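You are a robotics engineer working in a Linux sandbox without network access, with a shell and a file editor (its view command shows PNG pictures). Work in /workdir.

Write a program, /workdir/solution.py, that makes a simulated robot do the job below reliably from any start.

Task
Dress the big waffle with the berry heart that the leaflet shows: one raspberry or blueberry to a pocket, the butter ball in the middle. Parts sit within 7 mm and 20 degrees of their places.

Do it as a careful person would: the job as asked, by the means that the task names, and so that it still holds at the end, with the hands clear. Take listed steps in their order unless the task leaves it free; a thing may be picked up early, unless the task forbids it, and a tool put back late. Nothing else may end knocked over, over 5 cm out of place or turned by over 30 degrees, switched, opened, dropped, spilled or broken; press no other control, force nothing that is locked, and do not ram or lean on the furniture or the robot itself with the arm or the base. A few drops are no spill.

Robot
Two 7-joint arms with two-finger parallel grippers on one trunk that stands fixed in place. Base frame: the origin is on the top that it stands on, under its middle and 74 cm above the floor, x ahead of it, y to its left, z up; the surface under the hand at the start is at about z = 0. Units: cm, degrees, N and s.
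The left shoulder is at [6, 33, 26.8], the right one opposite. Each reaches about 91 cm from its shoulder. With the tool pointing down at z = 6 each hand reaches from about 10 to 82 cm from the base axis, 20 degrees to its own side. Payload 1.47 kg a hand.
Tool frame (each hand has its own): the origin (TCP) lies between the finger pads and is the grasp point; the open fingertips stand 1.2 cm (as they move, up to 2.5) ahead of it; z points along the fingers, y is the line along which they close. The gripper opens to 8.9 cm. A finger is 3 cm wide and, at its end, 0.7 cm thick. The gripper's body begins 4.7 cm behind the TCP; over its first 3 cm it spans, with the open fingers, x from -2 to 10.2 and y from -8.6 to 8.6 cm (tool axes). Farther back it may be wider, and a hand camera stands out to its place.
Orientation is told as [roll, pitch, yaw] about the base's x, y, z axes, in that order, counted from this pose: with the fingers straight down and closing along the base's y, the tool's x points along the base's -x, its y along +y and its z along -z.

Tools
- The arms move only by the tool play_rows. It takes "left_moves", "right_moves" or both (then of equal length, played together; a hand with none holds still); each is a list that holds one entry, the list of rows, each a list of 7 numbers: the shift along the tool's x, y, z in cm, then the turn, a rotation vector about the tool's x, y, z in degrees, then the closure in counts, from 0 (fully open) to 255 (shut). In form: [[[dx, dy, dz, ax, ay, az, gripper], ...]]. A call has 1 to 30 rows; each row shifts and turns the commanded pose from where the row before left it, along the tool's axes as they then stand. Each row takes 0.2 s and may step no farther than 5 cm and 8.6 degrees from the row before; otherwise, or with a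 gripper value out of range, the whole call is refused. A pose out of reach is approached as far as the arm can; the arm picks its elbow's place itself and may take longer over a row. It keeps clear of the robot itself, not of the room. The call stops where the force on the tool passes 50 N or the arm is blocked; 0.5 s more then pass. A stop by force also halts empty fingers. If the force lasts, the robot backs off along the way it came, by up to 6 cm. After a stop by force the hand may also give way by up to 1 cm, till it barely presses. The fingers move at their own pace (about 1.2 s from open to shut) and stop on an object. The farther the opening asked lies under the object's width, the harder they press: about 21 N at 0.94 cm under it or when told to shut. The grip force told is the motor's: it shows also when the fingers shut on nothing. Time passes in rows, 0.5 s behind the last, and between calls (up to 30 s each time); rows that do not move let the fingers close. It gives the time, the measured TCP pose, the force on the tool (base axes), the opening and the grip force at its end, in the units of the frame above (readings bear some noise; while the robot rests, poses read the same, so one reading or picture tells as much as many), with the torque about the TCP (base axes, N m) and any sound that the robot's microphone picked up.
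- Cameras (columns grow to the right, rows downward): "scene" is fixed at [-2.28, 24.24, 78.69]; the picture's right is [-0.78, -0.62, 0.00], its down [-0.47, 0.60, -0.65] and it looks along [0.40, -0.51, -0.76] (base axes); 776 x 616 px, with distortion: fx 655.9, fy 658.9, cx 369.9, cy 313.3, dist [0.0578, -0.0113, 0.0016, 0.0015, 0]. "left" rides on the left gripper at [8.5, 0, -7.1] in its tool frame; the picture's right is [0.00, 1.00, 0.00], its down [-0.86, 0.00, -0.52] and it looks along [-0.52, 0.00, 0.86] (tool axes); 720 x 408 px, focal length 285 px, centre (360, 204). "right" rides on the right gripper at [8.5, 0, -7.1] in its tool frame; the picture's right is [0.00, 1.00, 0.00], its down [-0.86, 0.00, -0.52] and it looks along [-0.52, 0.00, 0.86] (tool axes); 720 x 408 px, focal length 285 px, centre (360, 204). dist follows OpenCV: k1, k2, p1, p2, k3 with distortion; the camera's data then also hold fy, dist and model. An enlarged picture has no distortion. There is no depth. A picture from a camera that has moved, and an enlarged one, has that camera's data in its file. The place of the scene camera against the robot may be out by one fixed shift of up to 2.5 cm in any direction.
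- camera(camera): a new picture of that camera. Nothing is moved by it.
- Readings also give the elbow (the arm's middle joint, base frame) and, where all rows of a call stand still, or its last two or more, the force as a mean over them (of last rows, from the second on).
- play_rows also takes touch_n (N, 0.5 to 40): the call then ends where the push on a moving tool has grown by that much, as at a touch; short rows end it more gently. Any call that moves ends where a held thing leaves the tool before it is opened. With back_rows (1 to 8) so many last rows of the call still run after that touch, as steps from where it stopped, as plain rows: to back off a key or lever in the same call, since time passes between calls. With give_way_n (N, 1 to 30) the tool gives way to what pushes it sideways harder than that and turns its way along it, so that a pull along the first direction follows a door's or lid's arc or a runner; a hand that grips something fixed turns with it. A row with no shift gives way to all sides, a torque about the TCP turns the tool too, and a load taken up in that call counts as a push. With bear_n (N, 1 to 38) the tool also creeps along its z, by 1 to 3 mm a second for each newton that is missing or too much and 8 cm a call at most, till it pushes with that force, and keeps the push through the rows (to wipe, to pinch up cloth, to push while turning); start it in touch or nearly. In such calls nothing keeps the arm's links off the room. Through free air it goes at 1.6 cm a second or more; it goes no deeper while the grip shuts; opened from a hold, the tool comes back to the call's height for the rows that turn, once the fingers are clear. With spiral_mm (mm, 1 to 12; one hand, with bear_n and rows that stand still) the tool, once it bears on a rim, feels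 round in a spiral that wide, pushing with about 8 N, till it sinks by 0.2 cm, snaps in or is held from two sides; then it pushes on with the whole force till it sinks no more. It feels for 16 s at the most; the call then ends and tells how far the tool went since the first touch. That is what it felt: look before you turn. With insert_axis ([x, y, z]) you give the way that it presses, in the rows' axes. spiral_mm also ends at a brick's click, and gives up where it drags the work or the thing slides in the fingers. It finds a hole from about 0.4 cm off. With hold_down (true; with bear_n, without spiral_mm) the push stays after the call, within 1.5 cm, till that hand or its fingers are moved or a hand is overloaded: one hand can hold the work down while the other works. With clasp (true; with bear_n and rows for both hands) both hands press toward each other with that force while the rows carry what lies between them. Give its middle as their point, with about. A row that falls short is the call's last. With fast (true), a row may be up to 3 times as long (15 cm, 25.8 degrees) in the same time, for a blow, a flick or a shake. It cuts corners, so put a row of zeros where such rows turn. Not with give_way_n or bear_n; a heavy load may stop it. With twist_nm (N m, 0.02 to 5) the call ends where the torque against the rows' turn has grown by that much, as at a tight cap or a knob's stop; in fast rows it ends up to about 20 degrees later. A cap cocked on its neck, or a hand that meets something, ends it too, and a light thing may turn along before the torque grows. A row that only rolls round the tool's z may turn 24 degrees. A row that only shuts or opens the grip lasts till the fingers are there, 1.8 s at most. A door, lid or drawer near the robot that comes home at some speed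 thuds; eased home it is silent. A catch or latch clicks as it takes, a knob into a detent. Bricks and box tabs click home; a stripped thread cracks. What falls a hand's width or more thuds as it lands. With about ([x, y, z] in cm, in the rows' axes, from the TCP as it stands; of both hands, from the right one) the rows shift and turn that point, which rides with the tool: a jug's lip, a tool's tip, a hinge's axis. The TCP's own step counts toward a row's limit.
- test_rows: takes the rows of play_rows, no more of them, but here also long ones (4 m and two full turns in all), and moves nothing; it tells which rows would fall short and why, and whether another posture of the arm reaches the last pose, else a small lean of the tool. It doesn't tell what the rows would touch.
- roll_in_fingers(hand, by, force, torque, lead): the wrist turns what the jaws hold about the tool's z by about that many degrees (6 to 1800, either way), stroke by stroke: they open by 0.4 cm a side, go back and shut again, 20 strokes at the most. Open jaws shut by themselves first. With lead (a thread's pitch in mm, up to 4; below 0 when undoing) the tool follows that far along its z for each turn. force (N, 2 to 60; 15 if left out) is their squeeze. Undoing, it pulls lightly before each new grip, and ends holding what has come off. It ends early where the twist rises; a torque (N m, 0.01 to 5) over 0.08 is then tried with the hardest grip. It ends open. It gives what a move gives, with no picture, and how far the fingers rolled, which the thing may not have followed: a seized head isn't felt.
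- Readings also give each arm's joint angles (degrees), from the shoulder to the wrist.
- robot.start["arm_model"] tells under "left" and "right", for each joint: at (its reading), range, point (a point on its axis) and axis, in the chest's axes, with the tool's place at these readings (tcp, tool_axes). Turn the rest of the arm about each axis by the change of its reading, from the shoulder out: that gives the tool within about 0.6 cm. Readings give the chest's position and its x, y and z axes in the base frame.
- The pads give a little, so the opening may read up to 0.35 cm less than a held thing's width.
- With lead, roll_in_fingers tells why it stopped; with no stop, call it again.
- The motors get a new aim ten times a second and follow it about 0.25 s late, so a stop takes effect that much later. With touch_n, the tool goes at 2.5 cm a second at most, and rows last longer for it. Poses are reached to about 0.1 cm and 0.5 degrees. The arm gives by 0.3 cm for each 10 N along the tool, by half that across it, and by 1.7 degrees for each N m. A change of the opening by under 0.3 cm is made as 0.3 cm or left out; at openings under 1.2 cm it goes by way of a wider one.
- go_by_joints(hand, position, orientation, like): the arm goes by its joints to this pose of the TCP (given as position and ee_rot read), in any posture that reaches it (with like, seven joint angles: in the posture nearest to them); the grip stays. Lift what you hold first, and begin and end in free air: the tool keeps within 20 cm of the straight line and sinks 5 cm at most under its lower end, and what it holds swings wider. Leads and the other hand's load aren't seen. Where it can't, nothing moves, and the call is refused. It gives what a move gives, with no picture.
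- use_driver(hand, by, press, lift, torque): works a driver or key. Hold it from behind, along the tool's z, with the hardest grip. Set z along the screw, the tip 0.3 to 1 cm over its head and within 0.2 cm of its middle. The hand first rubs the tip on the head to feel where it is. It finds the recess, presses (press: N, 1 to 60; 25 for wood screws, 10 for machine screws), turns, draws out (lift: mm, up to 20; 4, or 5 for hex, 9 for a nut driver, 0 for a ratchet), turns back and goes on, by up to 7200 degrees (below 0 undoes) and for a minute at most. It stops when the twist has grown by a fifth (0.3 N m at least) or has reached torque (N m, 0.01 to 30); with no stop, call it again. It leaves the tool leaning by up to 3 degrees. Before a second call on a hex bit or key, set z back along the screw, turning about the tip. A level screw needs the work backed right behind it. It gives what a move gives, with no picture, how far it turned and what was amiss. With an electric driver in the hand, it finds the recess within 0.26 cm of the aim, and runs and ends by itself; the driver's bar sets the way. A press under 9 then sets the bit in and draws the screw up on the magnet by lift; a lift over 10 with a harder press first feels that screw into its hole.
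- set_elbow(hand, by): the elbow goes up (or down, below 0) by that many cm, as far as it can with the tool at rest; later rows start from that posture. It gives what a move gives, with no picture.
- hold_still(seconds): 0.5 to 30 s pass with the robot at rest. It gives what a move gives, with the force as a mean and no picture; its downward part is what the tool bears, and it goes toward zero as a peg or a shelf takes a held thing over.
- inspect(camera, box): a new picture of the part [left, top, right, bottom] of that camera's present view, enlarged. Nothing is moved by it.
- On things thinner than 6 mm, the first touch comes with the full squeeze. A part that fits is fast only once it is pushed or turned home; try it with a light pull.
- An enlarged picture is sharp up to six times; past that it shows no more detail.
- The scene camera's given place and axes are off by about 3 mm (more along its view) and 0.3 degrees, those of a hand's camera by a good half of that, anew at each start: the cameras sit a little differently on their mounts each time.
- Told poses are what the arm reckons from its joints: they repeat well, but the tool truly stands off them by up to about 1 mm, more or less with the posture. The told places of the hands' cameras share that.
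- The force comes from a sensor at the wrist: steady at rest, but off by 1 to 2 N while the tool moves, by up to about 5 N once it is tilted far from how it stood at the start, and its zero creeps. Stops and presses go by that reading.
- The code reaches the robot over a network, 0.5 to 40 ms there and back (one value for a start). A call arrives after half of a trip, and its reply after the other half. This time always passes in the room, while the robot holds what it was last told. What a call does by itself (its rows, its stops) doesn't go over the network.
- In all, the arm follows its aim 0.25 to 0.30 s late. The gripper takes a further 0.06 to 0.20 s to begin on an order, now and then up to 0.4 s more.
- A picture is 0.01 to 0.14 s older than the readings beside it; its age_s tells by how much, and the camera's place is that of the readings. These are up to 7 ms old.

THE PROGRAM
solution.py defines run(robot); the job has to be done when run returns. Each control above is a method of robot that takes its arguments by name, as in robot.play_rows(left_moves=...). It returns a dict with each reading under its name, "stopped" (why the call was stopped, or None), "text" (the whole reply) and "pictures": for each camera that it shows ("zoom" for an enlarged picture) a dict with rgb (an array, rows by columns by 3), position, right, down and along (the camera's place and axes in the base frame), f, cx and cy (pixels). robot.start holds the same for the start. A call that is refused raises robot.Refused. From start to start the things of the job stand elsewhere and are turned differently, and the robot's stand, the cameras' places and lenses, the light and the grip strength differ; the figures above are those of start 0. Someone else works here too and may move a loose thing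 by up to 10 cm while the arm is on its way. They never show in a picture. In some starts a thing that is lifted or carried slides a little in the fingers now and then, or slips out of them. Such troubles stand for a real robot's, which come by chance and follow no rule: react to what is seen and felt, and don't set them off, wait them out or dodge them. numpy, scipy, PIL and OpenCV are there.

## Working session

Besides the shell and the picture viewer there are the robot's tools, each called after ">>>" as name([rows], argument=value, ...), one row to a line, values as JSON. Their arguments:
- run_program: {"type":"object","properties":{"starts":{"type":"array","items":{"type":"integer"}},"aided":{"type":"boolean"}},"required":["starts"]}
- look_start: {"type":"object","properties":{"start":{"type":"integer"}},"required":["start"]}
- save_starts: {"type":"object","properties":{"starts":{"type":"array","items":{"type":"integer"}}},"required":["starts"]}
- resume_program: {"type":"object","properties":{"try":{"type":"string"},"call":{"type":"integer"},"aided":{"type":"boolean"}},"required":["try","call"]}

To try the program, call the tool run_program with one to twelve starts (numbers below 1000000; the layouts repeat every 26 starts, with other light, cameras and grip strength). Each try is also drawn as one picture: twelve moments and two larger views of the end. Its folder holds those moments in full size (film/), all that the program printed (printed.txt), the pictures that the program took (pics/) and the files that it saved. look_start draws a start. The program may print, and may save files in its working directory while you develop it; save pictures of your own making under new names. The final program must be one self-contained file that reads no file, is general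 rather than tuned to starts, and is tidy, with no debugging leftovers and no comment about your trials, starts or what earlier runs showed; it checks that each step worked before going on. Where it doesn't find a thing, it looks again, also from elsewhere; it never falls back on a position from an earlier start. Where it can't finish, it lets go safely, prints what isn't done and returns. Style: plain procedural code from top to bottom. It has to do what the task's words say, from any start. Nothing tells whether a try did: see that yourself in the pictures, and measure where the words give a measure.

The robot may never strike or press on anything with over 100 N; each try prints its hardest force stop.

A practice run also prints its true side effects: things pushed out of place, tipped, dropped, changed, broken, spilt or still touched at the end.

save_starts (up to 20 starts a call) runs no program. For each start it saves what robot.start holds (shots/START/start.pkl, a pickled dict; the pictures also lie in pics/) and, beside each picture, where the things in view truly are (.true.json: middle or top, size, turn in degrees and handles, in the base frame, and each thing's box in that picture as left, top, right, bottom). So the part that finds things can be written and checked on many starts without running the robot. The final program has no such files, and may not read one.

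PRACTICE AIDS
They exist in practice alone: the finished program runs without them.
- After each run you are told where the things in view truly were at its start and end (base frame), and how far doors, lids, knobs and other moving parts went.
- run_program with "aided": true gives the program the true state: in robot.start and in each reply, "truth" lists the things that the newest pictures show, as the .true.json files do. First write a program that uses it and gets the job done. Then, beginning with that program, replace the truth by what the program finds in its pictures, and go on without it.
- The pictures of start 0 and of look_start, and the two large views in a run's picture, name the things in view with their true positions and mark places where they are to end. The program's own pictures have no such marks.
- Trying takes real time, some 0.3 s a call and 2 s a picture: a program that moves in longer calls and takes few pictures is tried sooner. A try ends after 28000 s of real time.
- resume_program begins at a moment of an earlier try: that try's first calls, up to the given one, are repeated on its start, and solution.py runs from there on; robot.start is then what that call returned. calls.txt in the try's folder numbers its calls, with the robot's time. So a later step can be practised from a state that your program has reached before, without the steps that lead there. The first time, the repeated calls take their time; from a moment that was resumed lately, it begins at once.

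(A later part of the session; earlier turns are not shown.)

>>> run_program(starts=[216,222,224,225,226,227,228,229,230,231,232,233])

```text
start 216: the program ran to its end; ended at 588 s after 449 calls; force stops 0; side effects: none; picture: runs/050_start216/film.png
truly, at the start (base frame, cm): raspberry middle [34.1, -18.0, 1.0], turned -65.0 degrees; raspberry middle [3.1, -15.6, 1.0], turned 102.0 degrees; raspberry middle [16.6, -19.0, 1.0], turned 58.0 degrees; blueberry middle [26.7, -12.7, 1.2], turned 62.0 degrees; raspberry middle [28.5, -21.2, 1.0], turned -177.0 degrees; blueberry middle [11.7, -5.4, 0.8], turned 35.0 degrees; raspberry middle [46.4, -31.6, 1.0], turned 24.0 degrees; raspberry middle [19.2, -7.3, 1.4], turned -84.0 degrees; blueberry middle [10.6, -25.0, 0.8], turned -143.0 degrees; butter ball middle [43.6, -8.7, 1.3], turned 167.0 degrees; blueberry middle [35.2, -0.8, 1.2], turned -170.0 degrees; raspberry middle [18.7, -12.4, 1.4], turned 27.0 degrees; raspberry middle [37.9, -13.3, 1.4], turned -168.0 degrees; blueberry middle [44.3, -3.5, 1.2], turned -56.0 degrees; raspberry middle [23.3, -8.7, 1.4], turned -120.0 degrees; raspberry middle [12.4, -14.8, 1.0], turned -57.0 degrees
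truly, at the end (base frame, cm): raspberry middle [28.2, -33.3, 3.4], turned -36.0 degrees; raspberry middle [36.3, -33.2, 3.4], turned 115.0 degrees; raspberry middle [33.6, -36.1, 3.4], turned 87.0 degrees; blueberry middle [30.9, -38.7, 3.2], turned -125.0 degrees; raspberry middle [33.5, -41.4, 3.4], turned -25.0 degrees; blueberry middle [30.9, -33.3, 3.2], turned 109.0 degrees; raspberry middle [25.5, -36.1, 3.4], turned -118.0 degrees; raspberry middle [30.9, -30.6, 3.4], turned -82.0 degrees; blueberry middle [33.6, -33.3, 3.2], turned -73.0 degrees; butter ball middle [30.8, -36.0, 3.3], turned -174.0 degrees; blueberry middle [33.5, -38.7, 3.2], turned -77.0 degrees; raspberry middle [33.6, -30.7, 3.4], turned -33.0 degrees; raspberry middle [28.0, -38.6, 3.4], turned -74.0 degrees; blueberry middle [28.2, -36.0, 3.2], turned -30.0 degrees; raspberry middle [31.0, -41.4, 3.4], turned -90.0 degrees; raspberry middle [36.2, -38.6, 3.4], turned 151.0 degrees
{'False': 2, 'WORLD': 4, 'SET ': 1}
[]
END t=588 real 634 []

start 222: the program ran to its end; ended at 1757 s after 10901 calls; force stops 0; side effects: none; picture: runs/050_start222/film.png
truly, at the start (base frame, cm): raspberry middle [28.8, -15.9, 1.4], turned 96.0 degrees; raspberry middle [34.1, -7.0, 1.4], turned -79.0 degrees; raspberry middle [17.6, -23.8, 1.0], turned 137.0 degrees; blueberry middle [48.8, -23.1, 0.8], turned 68.0 degrees; raspberry middle [11.5, -3.4, 1.0], turned -105.0 degrees; blueberry middle [47.3, -10.8, 1.2], turned -115.0 degrees; raspberry middle [20.2, -13.7, 1.0], turned 127.0 degrees; raspberry middle [50.5, -17.0, 1.4], turned 92.0 degrees; butter ball middle [32.4, -15.8, 1.3], turned 95.0 degrees; blueberry middle [30.6, -23.3, 0.8], turned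 -71.0 degrees; raspberry middle [37.6, -26.6, 1.0], turned 11.0 degrees; raspberry middle [49.6, -7.1, 1.4], turned 17.0 degrees; blueberry middle [26.1, -26.8, 0.8], turned 16.0 degrees; raspberry middle [15.3, -31.4, 1.0], turned -10.0 degrees; raspberry middle [51.9, -11.2, 1.4], turned -114.0 degrees; mini mould middle [41.8, 0.4, 0.7], turned -90.0 degrees
truly, at the end (base frame, cm): raspberry middle [41.3, -38.3, 3.4], turned 127.0 degrees; raspberry middle [35.7, -46.4, 3.4], turned 179.0 degrees; raspberry middle [38.5, -46.4, 3.4], turned 89.0 degrees; blueberry middle [38.7, -43.7, 3.2], turned 102.0 degrees; raspberry middle [38.5, -35.6, 3.4], turned -45.0 degrees; blueberry middle [33.2, -40.9, 3.2], turned -83.0 degrees; raspberry middle [38.5, -41.0, 3.4], turned -52.0 degrees; raspberry middle [33.1, -38.3, 3.4], turned 139.0 degrees; blueberry middle [38.5, -38.3, 3.2], turned -72.0 degrees; butter ball middle [35.9, -41.0, 3.3], turned 106.0 degrees; blueberry middle [35.8, -43.7, 3.2], turned -126.0 degrees; raspberry middle [35.8, -35.5, 3.4], turned 105.0 degrees; raspberry middle [33.2, -43.7, 3.4], turned -58.0 degrees; blueberry middle [35.9, -38.2, 3.2], turned 135.0 degrees; raspberry middle [41.3, -43.7, 3.4], turned 15.0 degrees; raspberry middle [30.5, -41.0, 3.4], turned -111.0 degrees
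{'WORLD': 4, 'SET ': 47}
[]
END t=1757 real 4731 []

start 224: the program ran to its end; ended at 569 s after 450 calls; force stops 0; side effects: none; picture: runs/050_start224/film.png
truly, at the start (base frame, cm): raspberry middle [11.2, 1.2, 1.0], turned 84.0 degrees; raspberry middle [50.3, 8.5, 1.4], turned 112.0 degrees; raspberry middle [50.2, -11.1, 1.0], turned 173.0 degrees; blueberry middle [51.1, 2.2, 1.2], turned -127.0 degrees; raspberry middle [30.4, -4.3, 1.0], turned -115.0 degrees; blueberry middle [46.6, 6.1, 1.2], turned 146.0 degrees; raspberry middle [44.5, 2.4, 1.4], turned -176.0 degrees; raspberry middle [17.4, 10.7, 1.0], turned -64.0 degrees; blueberry middle [25.0, 11.8, 1.2], turned -106.0 degrees; butter ball middle [52.0, -3.1, 0.9], turned 85.0 degrees; blueberry middle [46.8, -5.1, 0.8], turned 57.0 degrees; raspberry middle [37.0, -3.7, 1.0], turned -132.0 degrees; raspberry middle [14.2, -10.8, 1.0], turned 107.0 degrees; blueberry middle [26.1, 7.6, 1.2], turned 106.0 degrees; raspberry middle [41.9, -2.9, 1.0], turned 65.0 degrees; raspberry middle [42.5, 8.8, 1.4], turned 8.0 degrees
truly, at the end (base frame, cm): raspberry middle [41.3, -18.3, 3.4], turned 35.0 degrees; raspberry middle [30.3, -21.1, 3.4], turned -35.0 degrees; raspberry middle [35.8, -26.4, 3.4], turned -156.0 degrees; blueberry middle [33.2, -21.0, 3.2], turned -110.0 degrees; raspberry middle [41.1, -23.8, 3.4], turned 95.0 degrees; blueberry middle [38.6, -23.7, 3.2], turned -1.0 degrees; raspberry middle [33.2, -18.4, 3.4], turned 95.0 degrees; raspberry middle [38.5, -26.3, 3.4], turned 53.0 degrees; blueberry middle [35.8, -23.6, 3.2], turned -19.0 degrees; butter ball middle [35.9, -21.1, 3.3], turned 89.0 degrees; blueberry middle [38.6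, -18.3, 3.2], turned 87.0 degrees; raspberry middle [38.5, -15.6, 3.4], turned -15.0 degrees; raspberry middle [38.6, -21.1, 3.4], turned 140.0 degrees; blueberry middle [35.9, -18.2, 3.2], turned 49.0 degrees; raspberry middle [35.9, -15.5, 3.4], turned 96.0 degrees; raspberry middle [33.2, -23.7, 3.4], turned 35.0 degrees
{'WORLD': 3, 'SET ': 3}
[]
END t=569 real 625 []

start 225: the program ran to its end; ended at 695 s after 510 calls; force stops 0; side effects: none; picture: runs/050_start225/film.png
truly, at the start (base frame, cm): raspberry middle [43.4, 13.4, 1.4], turned -112.0 degrees; raspberry middle [48.3, 14.1, 1.4], turned -77.0 degrees; raspberry middle [9.7, 9.3, 1.0], turned 57.0 degrees; blueberry middle [45.1, 9.0, 1.2], turned -87.0 degrees; raspberry middle [13.8, 8.4, 1.0], turned 161.0 degrees; blueberry middle [46.3, -5.7, 0.8], turned 123.0 degrees; raspberry middle [51.3, 8.8, 1.4], turned 117.0 degrees; raspberry middle [46.3, 3.3, 1.4], turned -39.0 degrees; blueberry middle [31.5, 6.4, 1.2], turned -163.0 degrees; butter ball middle [50.8, -4.3, 0.9], turned -5.0 degrees; blueberry middle [40.5, -3.5, 0.8], turned 58.0 degrees; raspberry middle [14.3, 2.4, 1.0], turned -119.0 degrees; raspberry middle [24.6, 4.3, 1.4], turned 93.0 degrees; blueberry middle [11.6, -10.5, 0.8], turned -9.0 degrees; raspberry middle [19.1, -10.2, 1.0], turned -37.0 degrees; raspberry middle [31.7, -6.3, 1.0], turned 147.0 degrees
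truly, at the end (base frame, cm): raspberry middle [33.0, -18.3, 3.4], turned 178.0 degrees; raspberry middle [30.2, -20.9, 3.4], turned 144.0 degrees; raspberry middle [35.8, -15.6, 3.4], turned 86.0 degrees; blueberry middle [33.1, -21.0, 3.2], turned -46.0 degrees; raspberry middle [38.4, -26.5, 3.4], turned 98.0 degrees; blueberry middle [38.3, -23.7, 3.2], turned -32.0 degrees; raspberry middle [33.0, -23.6, 3.4], turned 53.0 degrees; raspberry middle [35.5, -26.3, 3.4], turned 51.0 degrees; blueberry middle [38.5, -18.4, 3.2], turned 45.0 degrees; butter ball middle [35.6, -20.9, 3.3], turned 6.0 degrees; blueberry middle [35.8, -23.6, 3.2], turned -3.0 degrees; raspberry middle [40.9, -18.3, 3.4], turned 90.0 degrees; raspberry middle [38.5, -15.5, 3.4], turned -179.0 degrees; blueberry middle [35.8, -18.3, 3.2], turned -91.0 degrees; raspberry middle [38.4, -21.0, 3.4], turned -95.0 degrees; raspberry middle [40.9, -23.8, 3.4], turned 12.0 degrees
{'False': 2, 'WORLD': 5, 'SET ': 4}
[]
END t=695 real 772 []

start 226: the program ran to its end; ended at 574 s after 695 calls; force stops 0; side effects: none; picture: runs/050_start226/film.png
truly, at the start (base frame, cm): raspberry middle [50.5, -9.2, 1.0], turned 90.0 degrees; raspberry middle [49.7, 4.6, 1.4], turned -84.0 degrees; raspberry middle [15.5, -7.7, 1.0], turned -179.0 degrees; blueberry middle [38.0, 10.7, 1.2], turned 109.0 degrees; raspberry middle [17.0, -13.9, 1.0], turned 138.0 degrees; blueberry middle [39.4, -3.9, 0.8], turned -91.0 degrees; raspberry middle [8.7, 8.7, 1.0], turned -152.0 degrees; raspberry middle [23.1, -3.7, 1.0], turned -70.0 degrees; blueberry middle [28.5, 7.6, 1.2], turned 11.0 degrees; butter ball middle [46.2, 12.5, 1.3], turned 148.0 degrees; blueberry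 middle [9.9, 18.7, 0.8], turned 34.0 degrees; raspberry middle [29.5, -5.7, 1.0], turned 19.0 degrees; raspberry middle [43.4, -4.9, 1.0], turned 116.0 degrees; blueberry middle [30.5, 11.4, 1.2], turned 68.0 degrees; raspberry middle [19.0, 9.4, 1.0], turned -25.0 degrees; raspberry middle [49.9, -0.7, 1.0], turned -5.0 degrees
truly, at the end (base frame, cm): raspberry middle [33.2, -18.2, 3.4], turned 120.0 degrees; raspberry middle [30.3, -20.9, 3.4], turned 130.0 degrees; raspberry middle [41.3, -18.2, 3.4], turned -146.0 degrees; blueberry middle [33.1, -21.0, 3.2], turned -37.0 degrees; raspberry middle [38.6, -21.0, 3.4], turned 170.0 degrees; blueberry middle [35.8, -18.3, 3.2], turned -152.0 degrees; raspberry middle [38.6, -26.3, 3.4], turned -32.0 degrees; raspberry middle [41.3, -23.7, 3.4], turned -38.0 degrees; blueberry middle [35.9, -23.6, 3.2], turned -52.0 degrees; butter ball middle [35.9, -21.0, 3.3], turned 170.0 degrees; blueberry middle [38.6, -23.7, 3.2], turned 74.0 degrees; raspberry middle [38.6, -15.5, 3.4], turned 138.0 degrees; raspberry middle [35.9, -26.4, 3.4], turned 143.0 degrees; blueberry middle [38.7, -18.3, 3.2], turned 100.0 degrees; raspberry middle [35.9, -15.6, 3.4], turned 2.0 degrees; raspberry middle [33.2, -23.7, 3.4], turned -96.0 degrees
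{'WORLD': 3, 'SET ': 3}
[]
END t=574 real 727 []

start 227: the program ran to its end; ended at 548 s after 422 calls; force stops 0; side effects: none; picture: runs/050_start227/film.png
truly, at the start (base frame, cm): raspberry middle [45.1, -10.0, 1.4], turned -146.0 degrees; raspberry middle [11.6, -23.9, 1.0], turned 67.0 degrees; raspberry middle [44.9, -21.4, 1.0], turned 152.0 degrees; blueberry middle [31.2, -16.2, 1.2], turned -58.0 degrees; raspberry middle [15.6, -14.5, 1.0], turned -12.0 degrees; blueberry middle [25.5, -20.4, 0.8], turned -149.0 degrees; raspberry middle [49.0, -16.5, 1.4], turned -22.0 degrees; raspberry middle [49.5, -10.3, 1.4], turned 6.0 degrees; blueberry middle [47.2, -26.7, 0.8], turned 66.0 degrees; butter ball middle [40.5, -20.7, 0.9], turned -168.0 degrees; blueberry middle [40.8, -15.4, 1.2], turned 48.0 degrees; raspberry middle [7.5, -21.2, 1.0], turned -83.0 degrees; raspberry middle [22.6, -24.9, 1.0], turned 25.0 degrees; blueberry middle [50.3, -33.3, 0.8], turned 82.0 degrees; raspberry middle [21.1, -17.5, 1.0], turned 178.0 degrees; raspberry middle [35.9, -23.4, 1.0], turned 20.0 degrees
truly, at the end (base frame, cm): raspberry middle [33.2, -38.3, 3.4], turned 156.0 degrees; raspberry middle [38.6, -35.6, 3.4], turned -162.0 degrees; raspberry middle [35.9, -46.4, 3.4], turned -116.0 degrees; blueberry middle [35.9, -43.7, 3.2], turned -119.0 degrees; raspberry middle [41.3, -38.3, 3.4], turned 18.0 degrees; blueberry middle [35.9, -38.3, 3.2], turned 30.0 degrees; raspberry middle [33.2, -43.7, 3.4], turned -22.0 degrees; raspberry middle [30.4, -40.9, 3.4], turned 37.0 degrees; blueberry middle [38.6, -43.7, 3.2], turned 97.0 degrees; butter ball middle [35.9, -41.0, 3.3], turned -166.0 degrees; blueberry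 middle [38.6, -38.2, 3.2], turned 75.0 degrees; raspberry middle [38.5, -46.3, 3.4], turned 32.0 degrees; raspberry middle [38.6, -41.1, 3.4], turned 56.0 degrees; blueberry middle [33.3, -40.9, 3.2], turned 108.0 degrees; raspberry middle [41.2, -43.7, 3.4], turned 0.0 degrees; raspberry middle [35.9, -35.6, 3.4], turned 51.0 degrees
{'WORLD': 3, 'SET ': 2}
[]
END t=548 real 602 []

start 228: the program ran to its end; ended at 492 s after 378 calls; force stops 0; side effects: none; picture: runs/050_start228/film.png
truly, at the start (base frame, cm): raspberry middle [41.5, -9.2, 1.4], turned -71.0 degrees; raspberry middle [34.7, -24.6, 1.0], turned 164.0 degrees; raspberry middle [51.3, -22.1, 1.0], turned -43.0 degrees; blueberry middle [21.9, -20.8, 0.8], turned 25.0 degrees; raspberry middle [27.6, -9.2, 1.4], turned 97.0 degrees; blueberry middle [36.7, -8.5, 1.2], turned -8.0 degrees; raspberry middle [30.6, -26.4, 1.0], turned -178.0 degrees; raspberry middle [51.6, -26.6, 1.0], turned 3.0 degrees; blueberry middle [48.6, -10.4, 1.2], turned -15.0 degrees; butter ball middle [49.6, -6.6, 1.3], turned -24.0 degrees; blueberry middle [14.0, -13.8, 0.8], turned 25.0 degrees; raspberry middle [18.4, -14.1, 1.0], turned 177.0 degrees; raspberry middle [34.9, -16.3, 1.4], turned -12.0 degrees; blueberry middle [38.6, -22.1, 0.8], turned 11.0 degrees; raspberry middle [26.1, -13.0, 1.4], turned -172.0 degrees; raspberry middle [44.4, -14.7, 1.4], turned 152.0 degrees
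truly, at the end (base frame, cm): raspberry middle [33.2, -38.3, 3.4], turned -37.0 degrees; raspberry middle [38.4, -35.6, 3.4], turned 103.0 degrees; raspberry middle [30.5, -41.0, 3.4], turned -40.0 degrees; blueberry middle [35.8, -38.4, 3.2], turned -110.0 degrees; raspberry middle [38.5, -46.3, 3.4], turned 37.0 degrees; blueberry middle [38.6, -43.7, 3.2], turned 24.0 degrees; raspberry middle [41.1, -38.3, 3.4], turned 37.0 degrees; raspberry middle [33.1, -43.7, 3.4], turned 19.0 degrees; blueberry middle [33.1, -41.0, 3.2], turned -165.0 degrees; butter ball middle [35.9, -40.9, 3.3], turned -20.0 degrees; blueberry middle [35.9, -43.7, 3.2], turned -35.0 degrees; raspberry middle [38.6, -41.0, 3.4], turned -150.0 degrees; raspberry middle [35.9, -35.7, 3.4], turned -10.0 degrees; blueberry middle [38.6, -38.3, 3.2], turned 108.0 degrees; raspberry middle [41.3, -43.7, 3.4], turned -145.0 degrees; raspberry middle [35.8, -46.5, 3.4], turned 179.0 degrees
{'WORLD': 3}
[]
END t=492 real 541 []

start 229: the program ran to its end; ended at 592 s after 450 calls; force stops 0; side effects: none; picture: runs/050_start229/film.png
truly, at the start (base frame, cm): raspberry middle [34.0, -11.5, 1.4], turned -32.0 degrees; raspberry middle [7.2, -21.3, 1.0], turned -70.0 degrees; raspberry middle [51.4, -17.1, 1.4], turned 125.0 degrees; blueberry middle [51.2, -35.6, 0.8], turned 43.0 degrees; raspberry middle [36.5, -25.2, 1.0], turned 20.0 degrees; blueberry middle [46.8, -6.6, 1.2], turned 13.0 degrees; raspberry middle [21.0, -13.1, 1.0], turned -155.0 degrees; raspberry middle [15.5, -12.3, 1.0], turned -71.0 degrees; blueberry middle [15.2, -5.7, 0.8], turned 1.0 degrees; butter ball middle [41.4, -16.3, 1.3], turned -96.0 degrees; blueberry middle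 [45.7, -14.2, 1.2], turned -46.0 degrees; raspberry middle [51.5, -25.4, 1.0], turned -120.0 degrees; raspberry middle [12.5, -20.5, 1.0], turned 106.0 degrees; blueberry middle [27.2, -24.2, 0.8], turned -105.0 degrees; raspberry middle [18.0, -36.7, 1.0], turned 60.0 degrees; raspberry middle [19.8, -28.5, 1.0], turned -99.0 degrees
truly, at the end (base frame, cm): raspberry middle [33.2, -38.3, 3.4], turned 0.0 degrees; raspberry middle [38.5, -35.6, 3.4], turned -67.0 degrees; raspberry middle [30.5, -41.0, 3.4], turned 155.0 degrees; blueberry middle [38.4, -43.6, 3.2], turned -121.0 degrees; raspberry middle [35.9, -35.6, 3.4], turned 49.0 degrees; blueberry middle [33.2, -41.0, 3.2], turned -74.0 degrees; raspberry middle [41.2, -38.3, 3.4], turned 26.0 degrees; raspberry middle [38.6, -40.9, 3.4], turned -39.0 degrees; blueberry middle [35.8, -43.7, 3.2], turned -46.0 degrees; butter ball middle [35.9, -41.0, 3.3], turned -97.0 degrees; blueberry middle [38.4, -38.3, 3.2], turned 164.0 degrees; raspberry middle [33.1, -43.8, 3.4], turned -106.0 degrees; raspberry middle [35.9, -46.4, 3.4], turned 93.0 degrees; blueberry middle [35.9, -38.3, 3.2], turned -162.0 degrees; raspberry middle [38.6, -46.5, 3.4], turned 5.0 degrees; raspberry middle [41.3, -43.7, 3.4], turned -66.0 degrees
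{'WORLD': 3, 'SET ': 4}
[]
END t=592 real 653 []

start 230: the program ran to its end; ended at 654 s after 486 calls; force stops 0; side effects: none; picture: runs/050_start230/film.png
truly, at the start (base frame, cm): raspberry middle [21.2, -34.4, 1.0], turned 108.0 degrees; raspberry middle [37.2, -6.1, 1.4], turned 53.0 degrees; raspberry middle [18.6, -26.6, 1.0], turned -137.0 degrees; blueberry middle [51.1, -8.6, 1.2], turned -178.0 degrees; raspberry middle [41.6, -11.8, 1.4], turned 56.0 degrees; blueberry middle [29.9, -23.4, 0.8], turned -57.0 degrees; raspberry middle [10.4, -20.7, 1.0], turned 25.0 degrees; raspberry middle [30.3, -7.2, 1.4], turned -125.0 degrees; blueberry middle [48.5, -18.1, 1.2], turned -171.0 degrees; butter ball middle [50.3, -30.3, 0.9], turned -24.0 degrees; blueberry middle [50.4, -34.7, 0.8], turned 178.0 degrees; raspberry middle [37.1, -22.7, 1.0], turned 106.0 degrees; raspberry middle [36.3, -15.9, 1.4], turned -172.0 degrees; blueberry middle [41.1, -26.1, 0.8], turned 30.0 degrees; raspberry middle [18.6, -21.7, 1.0], turned -72.0 degrees; raspberry middle [25.6, -18.3, 1.4], turned -162.0 degrees
truly, at the end (base frame, cm): raspberry middle [30.4, -41.0, 3.4], turned -22.0 degrees; raspberry middle [33.2, -38.4, 3.4], turned -127.0 degrees; raspberry middle [38.5, -35.5, 3.4], turned -23.0 degrees; blueberry middle [33.3, -40.9, 3.2], turned 179.0 degrees; raspberry middle [33.2, -43.7, 3.4], turned 85.0 degrees; blueberry middle [35.9, -38.3, 3.2], turned 60.0 degrees; raspberry middle [41.3, -43.6, 3.4], turned 59.0 degrees; raspberry middle [35.7, -46.3, 3.4], turned -36.0 degrees; blueberry middle [38.6, -38.3, 3.2], turned 100.0 degrees; butter ball middle [35.9, -41.1, 3.3], turned 2.0 degrees; blueberry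 middle [38.5, -43.7, 3.2], turned 2.0 degrees; raspberry middle [38.5, -46.6, 3.4], turned 31.0 degrees; raspberry middle [35.9, -35.6, 3.4], turned -144.0 degrees; blueberry middle [35.9, -43.8, 3.2], turned -28.0 degrees; raspberry middle [38.6, -41.1, 3.4], turned -41.0 degrees; raspberry middle [41.2, -38.3, 3.4], turned 108.0 degrees
{'False': 3, 'WORLD': 5, 'SET ': 2, 'UNREACHED': 1}
[]
END t=654 real 712 []

start 231: the program ran to its end; ended at 522 s after 393 calls; force stops 0; side effects: none; picture: runs/050_start231/film.png
truly, at the start (base frame, cm): raspberry middle [4.4, -9.6, 1.0], turned -75.0 degrees; raspberry middle [50.4, -7.3, 1.4], turned 78.0 degrees; blueberry middle [13.0, -9.8, 0.8], turned -44.0 degrees; raspberry middle [39.9, -18.5, 1.0], turned 4.0 degrees; blueberry middle [32.7, -9.6, 1.2], turned 22.0 degrees; raspberry middle [15.3, -16.7, 1.0], turned -71.0 degrees; raspberry middle [45.5, -3.1, 1.4], turned -120.0 degrees; blueberry middle [41.8, -12.0, 1.2], turned 151.0 degrees; butter ball middle [34.8, -20.8, 0.9], turned 41.0 degrees; blueberry middle [51.1, -19.9, 0.8], turned -75.0 degrees; raspberry middle [45.8, -11.7, 1.4], turned 75.0 degrees; raspberry middle [51.8, -12.9, 1.4], turned -172.0 degrees; blueberry middle [45.5, -21.1, 0.8], turned -130.0 degrees; raspberry middle [30.5, -20.5, 1.0], turned -27.0 degrees; plunger middle [51.5, -54.8, 8.9], turned 0.0 degrees; fruit dish middle [37.8, -7.1, 0.6], turned -90.0 degrees
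truly, at the end (base frame, cm): raspberry middle [41.3, -38.7, 3.4], turned -61.0 degrees; raspberry middle [38.6, -36.0, 3.4], turned -19.0 degrees; raspberry middle [30.5, -36.0, 3.4], turned 94.0 degrees; blueberry middle [35.8, -33.3, 3.2], turned -122.0 degrees; raspberry middle [35.9, -30.6, 3.4], turned 37.0 degrees; blueberry middle [35.9, -38.7, 3.2], turned -39.0 degrees; raspberry middle [41.1, -33.2, 3.4], turned 142.0 degrees; raspberry middle [33.2, -33.3, 3.4], turned -89.0 degrees; blueberry middle [38.4, -38.7, 3.2], turned 43.0 degrees; butter ball middle [35.8, -36.1, 3.3], turned 84.0 degrees; blueberry middle [33.1, -36.0, 3.2], turned -61.0 degrees; raspberry middle [35.8, -41.4, 3.4], turned 165.0 degrees; raspberry middle [33.1, -38.7, 3.4], turned -156.0 degrees; blueberry middle [38.6, -33.3, 3.2], turned -102.0 degrees; raspberry middle [38.5, -30.6, 3.4], turned -90.0 degrees; raspberry middle [38.5, -41.3, 3.4], turned -11.0 degrees
{'STOPPED': 1, 'WORLD': 3, 'SET ': 1}
[]
END t=522 real 566 []

start 232: the program ran to its end; ended at 582 s after 676 calls; force stops 0; side effects: none; picture: runs/050_start232/film.png
truly, at the start (base frame, cm): raspberry middle [15.4, -12.2, 1.0], turned 26.0 degrees; raspberry middle [45.6, -2.3, 1.4], turned 167.0 degrees; raspberry middle [14.9, -1.9, 1.0], turned 42.0 degrees; blueberry middle [18.5, -16.5, 0.8], turned 25.0 degrees; raspberry middle [51.5, -26.6, 1.0], turned 178.0 degrees; blueberry middle [35.4, -5.6, 1.2], turned 91.0 degrees; raspberry middle [35.7, -20.1, 1.0], turned 152.0 degrees; raspberry middle [49.9, -7.4, 1.4], turned 20.0 degrees; blueberry middle [39.8, -19.4, 0.8], turned 127.0 degrees; butter ball middle [46.2, -5.9, 1.3], turned 3.0 degrees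; blueberry middle [17.1, -25.7, 0.8], turned 66.0 degrees; raspberry middle [47.7, -18.6, 1.0], turned -4.0 degrees; raspberry middle [29.3, -8.6, 1.4], turned 132.0 degrees; blueberry middle [17.9, -7.7, 0.8], turned 39.0 degrees; raspberry middle [52.1, -1.9, 1.4], turned -162.0 degrees; raspberry middle [44.8, -11.8, 1.4], turned 108.0 degrees
truly, at the end (base frame, cm): raspberry middle [38.6, -36.0, 3.4], turned 56.0 degrees; raspberry middle [33.2, -33.4, 3.4], turned 153.0 degrees; raspberry middle [41.2, -33.2, 3.4], turned 72.0 degrees; blueberry middle [35.9, -33.2, 3.2], turned -36.0 degrees; raspberry middle [35.9, -41.4, 3.4], turned -168.0 degrees; blueberry middle [33.0, -35.9, 3.2], turned -63.0 degrees; raspberry middle [41.1, -38.7, 3.4], turned -1.0 degrees; raspberry middle [33.1, -38.7, 3.4], turned 49.0 degrees; blueberry middle [38.6, -38.7, 3.2], turned 155.0 degrees; butter ball middle [35.9, -36.0, 3.3], turned -27.0 degrees; blueberry middle [35.9, -38.7, 3.2], turned -160.0 degrees; raspberry middle [38.5, -41.5, 3.4], turned -62.0 degrees; raspberry middle [38.6, -30.7, 3.4], turned 71.0 degrees; blueberry middle [38.6, -33.3, 3.2], turned 73.0 degrees; raspberry middle [30.5, -36.0, 3.4], turned -122.0 degrees; raspberry middle [35.8, -30.5, 3.4], turned -162.0 degrees
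{'False': 1, 'WORLD': 4, 'SET ': 3, 'UNREACHED': 2}
[]
END t=582 real 671 []

start 233: the program ran to its end; ended at 537 s after 409 calls; force stops 0; side effects: none; picture: runs/050_start233/film.png
truly, at the start (base frame, cm): raspberry middle [43.9, 1.9, 1.4], turned 62.0 degrees; raspberry middle [19.5, -18.0, 1.0], turned 82.0 degrees; raspberry middle [6.9, 2.8, 1.0], turned 49.0 degrees; blueberry middle [15.7, -8.2, 0.8], turned 10.0 degrees; raspberry middle [10.2, -11.4, 1.0], turned -62.0 degrees; blueberry middle [38.0, -13.5, 0.8], turned 42.0 degrees; raspberry middle [50.4, -7.0, 1.4], turned -33.0 degrees; raspberry middle [25.0, -16.5, 1.0], turned 123.0 degrees; blueberry middle [28.1, -2.0, 1.2], turned 40.0 degrees; butter ball middle [42.4, -14.8, 0.9], turned -72.0 degrees; blueberry middle [50.2, -24.8, 0.8], turned -162.0 degrees; raspberry middle [50.3, 0.8, 1.4], turned -88.0 degrees; blueberry middle [23.5, -12.8, 0.8], turned -2.0 degrees; raspberry middle [30.7, -11.6, 1.0], turned 87.0 degrees; raspberry middle [40.2, -0.9, 1.4], turned 99.0 degrees; plunger middle [51.5, -49.8, 8.9], turned 0.0 degrees
truly, at the end (base frame, cm): raspberry middle [33.1, -28.2, 3.4], turned 93.0 degrees; raspberry middle [38.6, -30.9, 3.4], turned 107.0 degrees; raspberry middle [30.4, -31.0, 3.4], turned -113.0 degrees; blueberry middle [35.9, -28.4, 3.2], turned -54.0 degrees; raspberry middle [41.2, -28.2, 3.4], turned 134.0 degrees; blueberry middle [38.6, -28.3, 3.2], turned 72.0 degrees; raspberry middle [35.9, -36.4, 3.4], turned 29.0 degrees; raspberry middle [41.1, -33.7, 3.4], turned -30.0 degrees; blueberry middle [38.5, -33.6, 3.2], turned 74.0 degrees; butter ball middle [35.9, -31.0, 3.3], turned -38.0 degrees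; blueberry middle [33.1, -31.0, 3.2], turned 45.0 degrees; raspberry middle [33.1, -33.7, 3.4], turned -106.0 degrees; raspberry middle [38.5, -25.5, 3.4], turned -54.0 degrees; blueberry middle [35.9, -33.6, 3.2], turned -59.0 degrees; raspberry middle [38.5, -36.4, 3.4], turned 72.0 degrees; raspberry middle [35.9, -25.6, 3.4], turned 130.0 degrees
{'False': 1, 'WORLD': 4}
[]
END t=537 real 588 []
```

```bash
cd /workdir; grep -n "PICK\|SET\|PUT\|WORLD" runs/050_start222/log.txt | cut -c1-140 | sed -n '14,34p;100,140p'
```

```text
47:t=204 SET blueberry [16.78 -5.97  0.75] True tests 459
51:t=219 PICK blueberry [16.83 -5.97  0.75] -> True [-0.03  0.   -0.16] gf 2.6 open 1.6 tests 681
54:t=230 SET blueberry [16.8  -6.1   0.75] True tests 682
58:t=245 PICK blueberry [16.83 -6.07  0.75] -> True [-0.01 -0.   -0.16] gf 3.1 open 1.6 tests 902
61:t=255 SET blueberry [16.75 -5.95  0.75] True tests 903
65:t=271 PICK blueberry [16.75 -5.95  0.75] -> True [ 0.03  0.   -0.16] gf 2.4 open 1.6 tests 1125
68:t=281 SET blueberry [16.73 -6.    0.75] True tests 1126
72:t=296 PICK blueberry [16.75 -6.02  0.75] -> True [-0.02  0.   -0.25] gf 2.3 open 1.6 tests 1348
75:t=307 SET blueberry [16.83 -5.97  0.75] True tests 1349
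79:t=322 PICK blueberry [16.8  -5.97  0.75] -> True [ 0.02 -0.   -0.23] gf 2.8 open 1.6 tests 1571
82:t=333 SET blueberry [16.8  -6.07  0.75] True tests 1572
86:t=348 PICK blueberry [16.8  -6.07  0.75] -> True [-0.07 -0.   -0.21] gf 2.9 open 1.6 tests 1792
89:t=358 SET blueberry [16.75 -6.    0.75] True tests 1793
93:t=374 PICK blueberry [16.78 -6.02  0.75] -> True [-0.06 -0.   -0.25] gf 2.9 open 1.6 tests 2015
96:t=384 SET blueberry [16.75 -6.02  0.75] True tests 2016
100:t=400 PICK blueberry [16.73 -6.    0.75] -> True [ 0.01  0.   -0.19] gf 2.5 open 1.6 tests 2238
103:t=410 SET blueberry [16.8  -6.05  0.75] True tests 2239
107:t=425 PICK blueberry [16.8  -6.02  0.75] -> True [ 0.02  0.   -0.26] gf 2.7 open 1.6 tests 2461
110:t=436 SET blueberry [16.8  -6.12  0.75] True tests 2462
114:t=451 PICK blueberry [16.78 -6.1   0.75] -> True [-0.04 -0.   -0.21] gf 2.3 open 1.56 tests 2682
117:t=461 SET blueberry [16.88 -6.05  0.75] True tests 2683
346:t=1332 PICK blueberry [16.78 -6.07  0.75] -> True [-0.04  0.   -0.21] gf 2.8 open 1.52 tests 9795
350:t=1348 PUT blueberry (1, 1) True waffle [ 35.82 -40.99   0.16]
354:t=1366 PICK blueberry [ 48.8  -23.15   0.75] -> True [ 0.    0.   -0.17] gf 3.9 open 1.56 tests 9798
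358:t=1377 PUT blueberry (1, -1) True waffle [ 35.8  -41.02   0.22]
362:t=1391 PICK blueberry [ 47.23 -10.85   1.15] -> True [-0.01 -0.   -0.19] gf 3.0 open 1.6 tests 9801
366:t=1402 PUT blueberry (-1, 0) True waffle [ 35.8  -40.98   0.3 ]
370:t=1421 PICK raspberry [ 15.3  -31.45   1.  ] -> True [-0.04 -0.   -0.19] gf 2.4 open 1.73 tests 9805
373:t=1433 SET raspberry [16.85 -6.05  1.  ] True tests 9806
377:t=1450 PICK raspberry [ 17.53 -23.9    1.  ] -> True [-0.07 -0.   -0.16] gf 3.4 open 1.77 tests 9810
380:t=1461 SET raspberry [27.53 -9.55  1.4 ] True tests 9811
384:t=1473 PICK raspberry [ 20.16 -13.77   1.  ] -> True [-0.61  0.   -0.2 ] gf 2.6 open 1.77 tests 9813
388:t=1487 PUT raspberry (1, 0) True waffle [ 35.79 -40.98   0.24]
392:t=1505 PICK raspberry [ 28.69 -15.95   1.4 ] -> True [ 0.    0.   -0.23] gf 2.7 open 1.77 tests 9816
396:t=1516 PUT raspberry (2, 1) True waffle [ 35.82 -41.05   0.23]
400:t=1530 PICK raspberry [16.78 -6.07  1.  ] -> True [-0.   -0.   -0.25] gf 2.5 open 1.77 tests 9819
404:t=1542 PUT raspberry (2, -1) True waffle [ 35.8  -41.03   0.2 ]
408:t=1557 PICK raspberry [11.5  -3.44  1.  ] -> True [ 0.    0.   -0.22] gf 2.6 open 1.77 tests 9822
412:t=1568 PUT raspberry (1, 2) True waffle [ 35.84 -40.99   0.26]
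416:t=1584 PICK raspberry [27.48 -9.55  1.4 ] -> True [ 0.04 -0.   -0.13] gf 2.5 open 1.73 tests 9825
420:t=1595 PUT raspberry (1, -2) True waffle [ 35.76 -40.98   0.09]
424:t=1608 PICK raspberry [ 37.53 -26.65   1.  ] -> True [ 0.02  0.   -0.2 ] gf 2.8 open 1.73 tests 9828
428:t=1620 PUT raspberry (0, 2) True waffle [ 35.84 -40.98   0.33]
432:t=1634 PICK raspberry [34.03 -7.03  1.4 ] -> True [ 0.63 -0.   -0.23] gf 2.4 open 1.73 tests 9831
436:t=1651 PUT raspberry (0, -2) True waffle [ 35.76 -40.95   0.32]
440:t=1669 PICK raspberry [ 50.45 -17.01   1.4 ] -> True [-1.02  0.   -0.23] gf 2.8 open 1.73 tests 9834
444:t=1680 PUT raspberry (-1, 1) True waffle [ 35.83 -40.95   0.65]
448:t=1694 PICK raspberry [49.61 -7.12  1.4 ] -> True [-0.59  0.   -0.16] gf 3.3 open 1.77 tests 9837
452:t=1706 PUT raspberry (-1, -1) True waffle [ 35.8  -41.02   0.16]
456:t=1720 PICK raspberry [ 51.87 -11.24   1.4 ] -> True [-0.98  0.   -0.14] gf 2.3 open 1.73 tests 9840
460:t=1732 PUT raspberry (-2, 0) True waffle [ 35.91 -40.94   0.51]
461:t=1757 WORLD 9 pics 16 parts 16 seated; waffle [ 35.81 -41.08  -0.22] tray [ 37.8 -12.2   0.5] leaflet [ 55.2 -28.4   0. ] mount [ 0.12 
```

```bash
cd /workdir && for s in 216 225 230 231 232 233; do echo == $s; grep -B2 -A2 "False\|STOPPED\|UNREACHED" runs/050_start$s/log.txt | cut -c1-290; done; for s in 226 232; do grep "PICK\|SET" runs/050_start$s/log.txt | awk '{n=$NF; if (n-p>15) print FILENAME, $0; p=n}'; done
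```

```text
== 216
   pinpoint raspberry [ 46.44 -31.57   1.  ] -> [ 46.39 -31.54   1.  ] 
   creep 0.05  [ 45.8  -31.39   0.78] yaw -14 lean 0 err [0.02 0.02 0.04] F [0.6, -0.3, 0.0]
   grip False from 170 3.0 0.1
   pinpoint raspberry [ 46.39 -31.54   1.  ] -> None 
t=496 PICK raspberry [ 46.39 -31.54   1.  ] -> False None gf 0.0 open 3.0 tests 59
t=522 WORLD 9 pics 16 parts 15 seated; waffle [ 30.86 -36.     0.08] tray [32.8 -7.   0.5] leaflet [ 50.  -23.2   0. ] mount [-0.12 -0.21  0.15 -0.03  0.09 -0.09] clutter 1370
   pinpoint raspberry [ 44.95 -26.53   1.  ] -> [ 45.   -26.53   1.  ] 
== 225
t=135 PICK blueberry [31.47  6.38  1.15] -> True [-0.03  0.   -0.16] gf 3.0 open 1.6 tests 11
   held [-0.03 -0.   -0.16] -> [ 0.01 -0.   -0.16]  gf 2.6 open 1.6 slide 0.04 
t=143 PUT blueberry (1, 1) False waffle [ 35.83 -20.96   0.37]
t=171 WORLD 9 pics 15 parts 3 seated; waffle [ 35.84 -21.    -0.01] tray [37.8  8.   0.5] leaflet [55.2 -8.   0. ] mount [-0.22 -0.09 -0.07  0.19 -0.02 -0.23] clutter 1653
   held [-0.03 -0.   -0.16] -> [ 0.01 -0.   -0.16]  gf 2.8 open 1.6 slide 0.04 
--
t=309 PICK raspberry [14.24  2.36  1.  ] -> True [-0.05 -0.   -0.24] gf 2.3 open 1.76 tests 27
   held [-0.05  0.   -0.24] -> [ 0.06  0.   -0.24]  gf 2.4 open 1.76 slide 0.11 
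t=316 PUT raspberry (2, 1) False waffle [ 35.85 -21.01   0.34]
t=345 WORLD 9 pics 15 parts 7 seated; waffle [ 35.85 -20.97   0.02] tray [37.8  8.   0.5] leaflet [55. -8.  0.] mount [-0.22 -0.09 -0.07  0.19 -0.02 -0.23] clutter 1607
   held [-0.05 -0.   -0.24] -> [ 0.07 -0.   -0.24]  gf 2.4 open 1.76 slide 0.12 
== 230
   pinpoint blueberry [ 50.46 -34.65   0.75] -> [ 50.46 -34.67   0.75] 
   creep 0.06  [ 50.46 -34.67   0.53] yaw -14 lean 0 err [ 0.05 -0.01 -0.03] F [-0.8, 0.0, 0.0]
   grip False from 170 2.95 0.1
   pinpoint blueberry [ 50.46 -34.67   0.75] -> None 
t=148 PICK blueberry [ 50.46 -34.67   0.75] -> False None gf 0.0 open 2.95 tests 12
t=174 WORLD 9 pics 16 parts 3 seated; waffle [ 35.81 -41.09  -0.18] tray [ 37.8 -12.    0.5] leaflet [ 55.2 -28.2   0. ] mount [-0.06 -0.11  0.21  0.18  0.02 -0.1 ] clutter 1073
   pinpoint blueberry [ 48.53 -18.1    1.15] -> [ 48.53 -18.2    1.15] 
--
   pinpoint raspberry [ 27.6 -13.2   1.4] -> [ 27.55 -13.22   1.4 ] 
t=322 SET raspberry [ 27.55 -13.22   1.4 ] True tests 29
   UNREACHED t=325 out of reach (array([ 21.82, -35.14,   7.5 ]), np.float64(-50.16132753489641), 0) (array([ 23.51, -33.74,   7.51]), np.float64(-48.400000000000006), 1.5) ["right hand out of reach, approached as far as the arm can: row 8 (row 8: the arm would meet the robot's body; short
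t=325 PICK raspberry [ 21.18 -34.37   1.  ] -> False None gf 0.0 open 3.0 tests 30
t=351 WORLD 9 pics 16 parts 6 seated; waffle [ 35.83 -41.04  -0.21] tray [ 38.  -12.    0.5] leaflet [ 55.2 -28.2   0. ] mount [-0.06 -0.11  0.21  0.18  0.02 -0.1 ] clutter 1086
   pinpoint raspberry [ 18.65 -21.74   1.  ] -> [ 18.65 -21.72   1.  ] 
== 231
t=446 PUT raspberry (-1, 1) True waffle [ 35.89 -36.13   0.03]
   pinpoint raspberry [ 51.92 -13.14   1.4 ] -> [ 51.92 -13.07   1.4 ] 
   STOPPED t=455.0 stopped in row 12 (right hand): the force on the tool changed by as much as was asked; the commanded pose now lies on the row's line, as far along as the tool got [51.97, -13.03, 3.72] [-0.1, 0.2, 0.3] 2.52 0.1
   creep 0.09  [ 51.92 -13.07   1.18] yaw -15 lean 0 err [0.05 0.04 0.06] F [-0.1, 0.2, 0.3]
   grip True from 183 1.73 3.3
== 232
   creep 0.06  [ 17.17 -25.7    0.54] yaw -27 lean 15 err [-0.04  0.04 -0.03] F [0.4, -0.3, 0.0]
   grip True from 170 1.6 3.2
   UNREACHED t=84 out of reach (array([ 18.78, -26.51,   7.26]), np.float64(-26.866470719617013), 15) (array([ 17.84, -26.11,   3.48]), np.float64(-26.900000000000006), 15.0) ["right hand out of reach, approached as far as the arm can: row 4 (row 4: the arm would meet the robot's body; sho
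t=84 PICK blueberry [ 17.22 -25.72   0.75] -> True [ 0.04 -0.   -0.22] gf 3.4 open 1.6 tests 5
t=84 SET blueberry [ 17.22 -25.72   0.75] False tests 245
   UNREACHED t=94 out of reach (array([ 17.84, -26.11,   7.5 ]), np.float64(-26.900000000000006), 15.0) (array([ 17.84, -26.11,   3.47]), np.float64(-26.900000000000006), 15.0) ["right hand out of reach, approached as far as the arm can: row 1 (row 1: the arm would meet the robot's body; s
t=119 WORLD 9 pics 15 parts 1 seated; waffle [ 35.86 -36.07  -0.25] tray [38.  -7.   0.5] leaflet [ 55.2 -23.4   0. ] mount [-0.21 -0.1  -0.09  0.02 -0.18 -0.21] clutter 1240
   creep 0.07  [ 30.02 -19.2    0.62] yaw 170 lean 15 err [ 0.06  0.   -0.04] F [-0.1, 0.0, 0.4]
== 233
t=341 PUT raspberry (1, -2) True waffle [ 35.85 -31.04   0.06]
   pinpoint raspberry [6.96 2.72 1.  ] -> None 
t=346 PICK raspberry [6.96 2.72 1.  ] -> False None gf 0.1 open 2.92 tests 36
t=372 WORLD 9 pics 16 parts 11 seated; waffle [ 35.81 -31.04  -0.31] tray [37.8  -2.   -0.25] leaflet [ 55.8 -21.2   0. ] mount [ 0.14 -0.04 -0.07  0.04 -0.05  0.08] clutter 1376
   pinpoint raspberry [40.21 -0.92  1.4 ] -> [40.24 -0.92  1.4 ] 
- t=192 PICK blueberry [ 9.86 18.71  0.75] -> True [-0.63 -0.   -0.17] gf 2.4 open 1.57 tests 281
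- t=84 SET blueberry [ 17.22 -25.72   0.75] False tests 245
```

```bash
cd /workdir && sed -n '17,52p;330,350p' runs/050_start222/log.txt | cut -c1-200 | grep -v "grip True"; echo; grep -B6 -A8 "t=192 PICK" runs/050_start226/log.txt | cut -c1-200
```

```text
t=97 SET blueberry [16.73 -6.    0.75] True tests 7
   pinpoint blueberry [ 26.01 -26.9    0.75] -> [ 25.94 -26.87   0.75] 
   creep 0.09  [ 25.94 -26.87   0.53] yaw -30 lean 0 err [0.08 0.02 0.04] F [-0.1, -0.1, -0.2]
t=111 PICK blueberry [ 25.94 -26.87   0.75] -> True [ 0.06 -0.   -0.19] gf 3.2 open 1.6 tests 9
   held [ 0.06  0.   -0.19] -> [ 0.09  0.   -0.19]  gf 3.2 open 1.6 slide 0.04 
   creep 0.08  [ 35.83 -38.19   3.38] yaw 90 lean 0 err [ 0.07 -0.01  0.04] F [-0.2, -0.1, -0.3]
   pinpoint blueberry [ 35.83 -38.24   3.15] -> [ 35.9  -38.17   3.15] 
t=124 PUT blueberry (0, 1) True waffle [ 35.86 -40.94   0.59]
   pinpoint blueberry [ 30.52 -23.38   0.75] -> [ 30.47 -23.33   0.75] 
   creep 0.06  [ 30.47 -23.33   0.53] yaw -30 lean 0 err [ 0.05  0.   -0.04] F [0.0, -0.4, 0.1]
t=139 PICK blueberry [ 30.47 -23.33   0.75] -> True [ 0.04 -0.   -0.26] gf 2.4 open 1.56 tests 12
   held [ 0.04 -0.   -0.26] -> [ 0.12 -0.   -0.26]  gf 2.7 open 1.56 slide 0.07 
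   creep 0.09  [ 35.79 -43.71   3.38] yaw -89 lean 0 err [-0.02  0.03  0.08] F [0.0, -0.2, -0.1]
   pinpoint blueberry [ 35.79 -43.67   3.15] -> [ 35.72 -43.72   3.15] 
t=150 PUT blueberry (0, -1) True waffle [ 35.78 -40.97   0.21]
   pinpoint blueberry [16.73 -6.    0.75] -> [16.73 -6.05  0.75] 
   creep 0.11  [16.68 -6.02  0.54] yaw -30 lean 15 err [ 0.08 -0.06  0.02] F [0.0, -0.5, -0.1]
t=167 PICK blueberry [16.73 -6.05  0.75] -> True [ 0.09  0.   -0.17] gf 2.9 open 1.6 tests 235
   creep 0.02  [16.84 -6.02  0.66] yaw -32 lean 15 err [ 0.02  0.   -0.01] F [0.1, -0.4, 0.0]
   pinpoint blueberry [16.8  -6.    0.75] -> [16.78 -5.97  0.75] 
t=178 SET blueberry [16.78 -5.97  0.75] True tests 236
   pinpoint blueberry [16.78 -5.97  0.75] -> [16.8  -5.95  0.75] 
   creep 0.13  [16.75 -5.92  0.54] yaw -30 lean 15 err [-0.02  0.13  0.  ] F [0.2, -0.5, 0.0]
t=193 PICK blueberry [16.8  -5.95  0.75] -> True [-0.07 -0.   -0.25] gf 3.0 open 1.6 tests 458
   creep 0.10  [16.68 -5.93  0.63] yaw -32 lean 15 err [-0.    0.03  0.09] F [0.2, -0.4, -0.1]
   pinpoint blueberry [16.8  -6.    0.75] -> [16.78 -5.97  0.75] 
t=204 SET blueberry [16.78 -5.97  0.75] True tests 459
   pinpoint blueberry [16.78 -5.97  0.75] -> [16.83 -5.97  0.75] 
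   creep 0.09  [16.78 -5.95  0.54] yaw -30 lean 15 err [-0.05 -0.04  0.05] F [0.2, -0.5, 0.1]
t=219 PICK blueberry [16.83 -5.97  0.75] -> True [-0.03  0.   -0.16] gf 2.6 open 1.6 tests 681
   creep 0.07  [16.74 -5.96  0.71] yaw -32 lean 15 err [ 0.01 -0.05 -0.05] F [0.4, -0.5, 0.0]
t=1244 PICK blueberry [16.75 -6.02  0.75] -> True [-0.05 -0.   -0.18] gf 3.0 open 1.52 tests 9571
   creep 0.10  [16.72 -5.95  0.69] yaw -32 lean 15 err [ 0.07 -0.07 -0.01] F [0.8, 0.0, 0.4]
   pinpoint blueberry [16.8  -6.    0.75] -> [16.83 -6.07  0.75] 
t=1255 SET blueberry [16.83 -6.07  0.75] True tests 9572
   pinpoint blueberry [16.83 -6.07  0.75] -> [16.83 -6.1   0.75] 
   creep 0.06  [16.78 -6.07  0.54] yaw -30 lean 15 err [0.05 0.03 0.03] F [0.7, 0.0, 0.1]
t=1270 PICK blueberry [16.83 -6.1   0.75] -> True [ 0.01 -0.   -0.15] gf 2.4 open 1.52 tests 9792
   creep 0.04  [16.77 -5.98  0.71] yaw -32 lean 15 err [-0.03 -0.02  0.  ] F [0.8, -0.1, 0.1]
   pinpoint blueberry [16.8  -6.    0.75] -> [16.83 -6.02  0.75] 
t=1280 SET blueberry [16.83 -6.02  0.75] True tests 9793
t=1312 WORLD 9 pics 16 parts 3 seated; waffle [ 35.79 -41.03  -0.26] tray [ 37.8 -12.2  -0.5] leaflet [ 55.2 -28.4   0. ] mount [ 0.12  0.09 -0.17  0.16  0.06  0.18] clutter 1139
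   pinpoint blueberry [16.86 -5.99  0.75] -> [16.78 -6.07  0.75] 
   creep 0.09  [16.78 -6.07  0.53] yaw -31 lean 0 err [-0.04  0.03 -0.08] F [0.8, -0.2, 0.4]
t=1332 PICK blueberry [16.78 -6.07  0.75] -> True [-0.04  0.   -0.21] gf 2.8 open 1.52 tests 9795
   held [-0.04 -0.   -0.21] -> [ 0.   -0.   -0.21]  gf 2.8 open 1.52 slide 0.04 
   creep 0.09  [ 38.55 -38.28   3.38] yaw 180 lean 0 err [ 0.03 -0.02 -0.08] F [0.9, -0.1, 0.3]
   pinpoint blueberry [ 38.51 -38.28   3.15] -> [ 38.36 -38.31   3.15] 
t=1348 PUT blueberry (1, 1) True waffle [ 35.82 -40.99   0.16]

   creep 0.14  [ 38.58 -18.28   3.38] yaw 0 lean 0 err [ 0.08 -0.09 -0.08] F [0.3, 0.4, 0.4]
   pinpoint blueberry [ 38.52 -18.28   3.15] -> [ 38.6  -18.35   3.15] 
t=171 PUT blueberry (1, 1) True waffle [ 35.83 -20.98   0.13]
   pinpoint blueberry [ 9.88 18.73  0.75] -> [ 9.86 18.71  0.75] 
   creep 0.05  [ 9.29 19.03  0.87] yaw -30 lean 30 err [0.01 0.   0.05] F [0.4, 0.1, 0.3]
   grip True from 170 1.57 2.6
t=192 PICK blueberry [ 9.86 18.71  0.75] -> True [-0.63 -0.   -0.17] gf 2.4 open 1.57 tests 281
   creep 0.10  [22.23 -9.33  1.02] yaw -26 lean 30 err [ 0.06 -0.04  0.07] F [0.3, 0.0, 0.3]
   pinpoint blueberry [22.8  -9.6   0.75] -> [22.9  -9.57  0.75] 
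t=204 SET blueberry [22.9  -9.57  0.75] True tests 282
   pinpoint blueberry [22.9  -9.57  0.75] -> [22.88 -9.57  0.75] 
   creep 0.11  [22.88 -9.57  0.53] yaw -30 lean 0 err [ 0.04 -0.02 -0.1 ] F [0.4, 0.4, 0.5]
   grip True from 170 1.57 2.4
t=217 PICK blueberry [22.88 -9.57  0.75] -> True [ 0.03 -0.   -0.2 ] gf 2.5 open 1.57 tests 284
   held [ 0.03 -0.   -0.2 ] -> [ 0.05 -0.   -0.2 ]  gf 2.2 open 1.57 slide 0.02 
```

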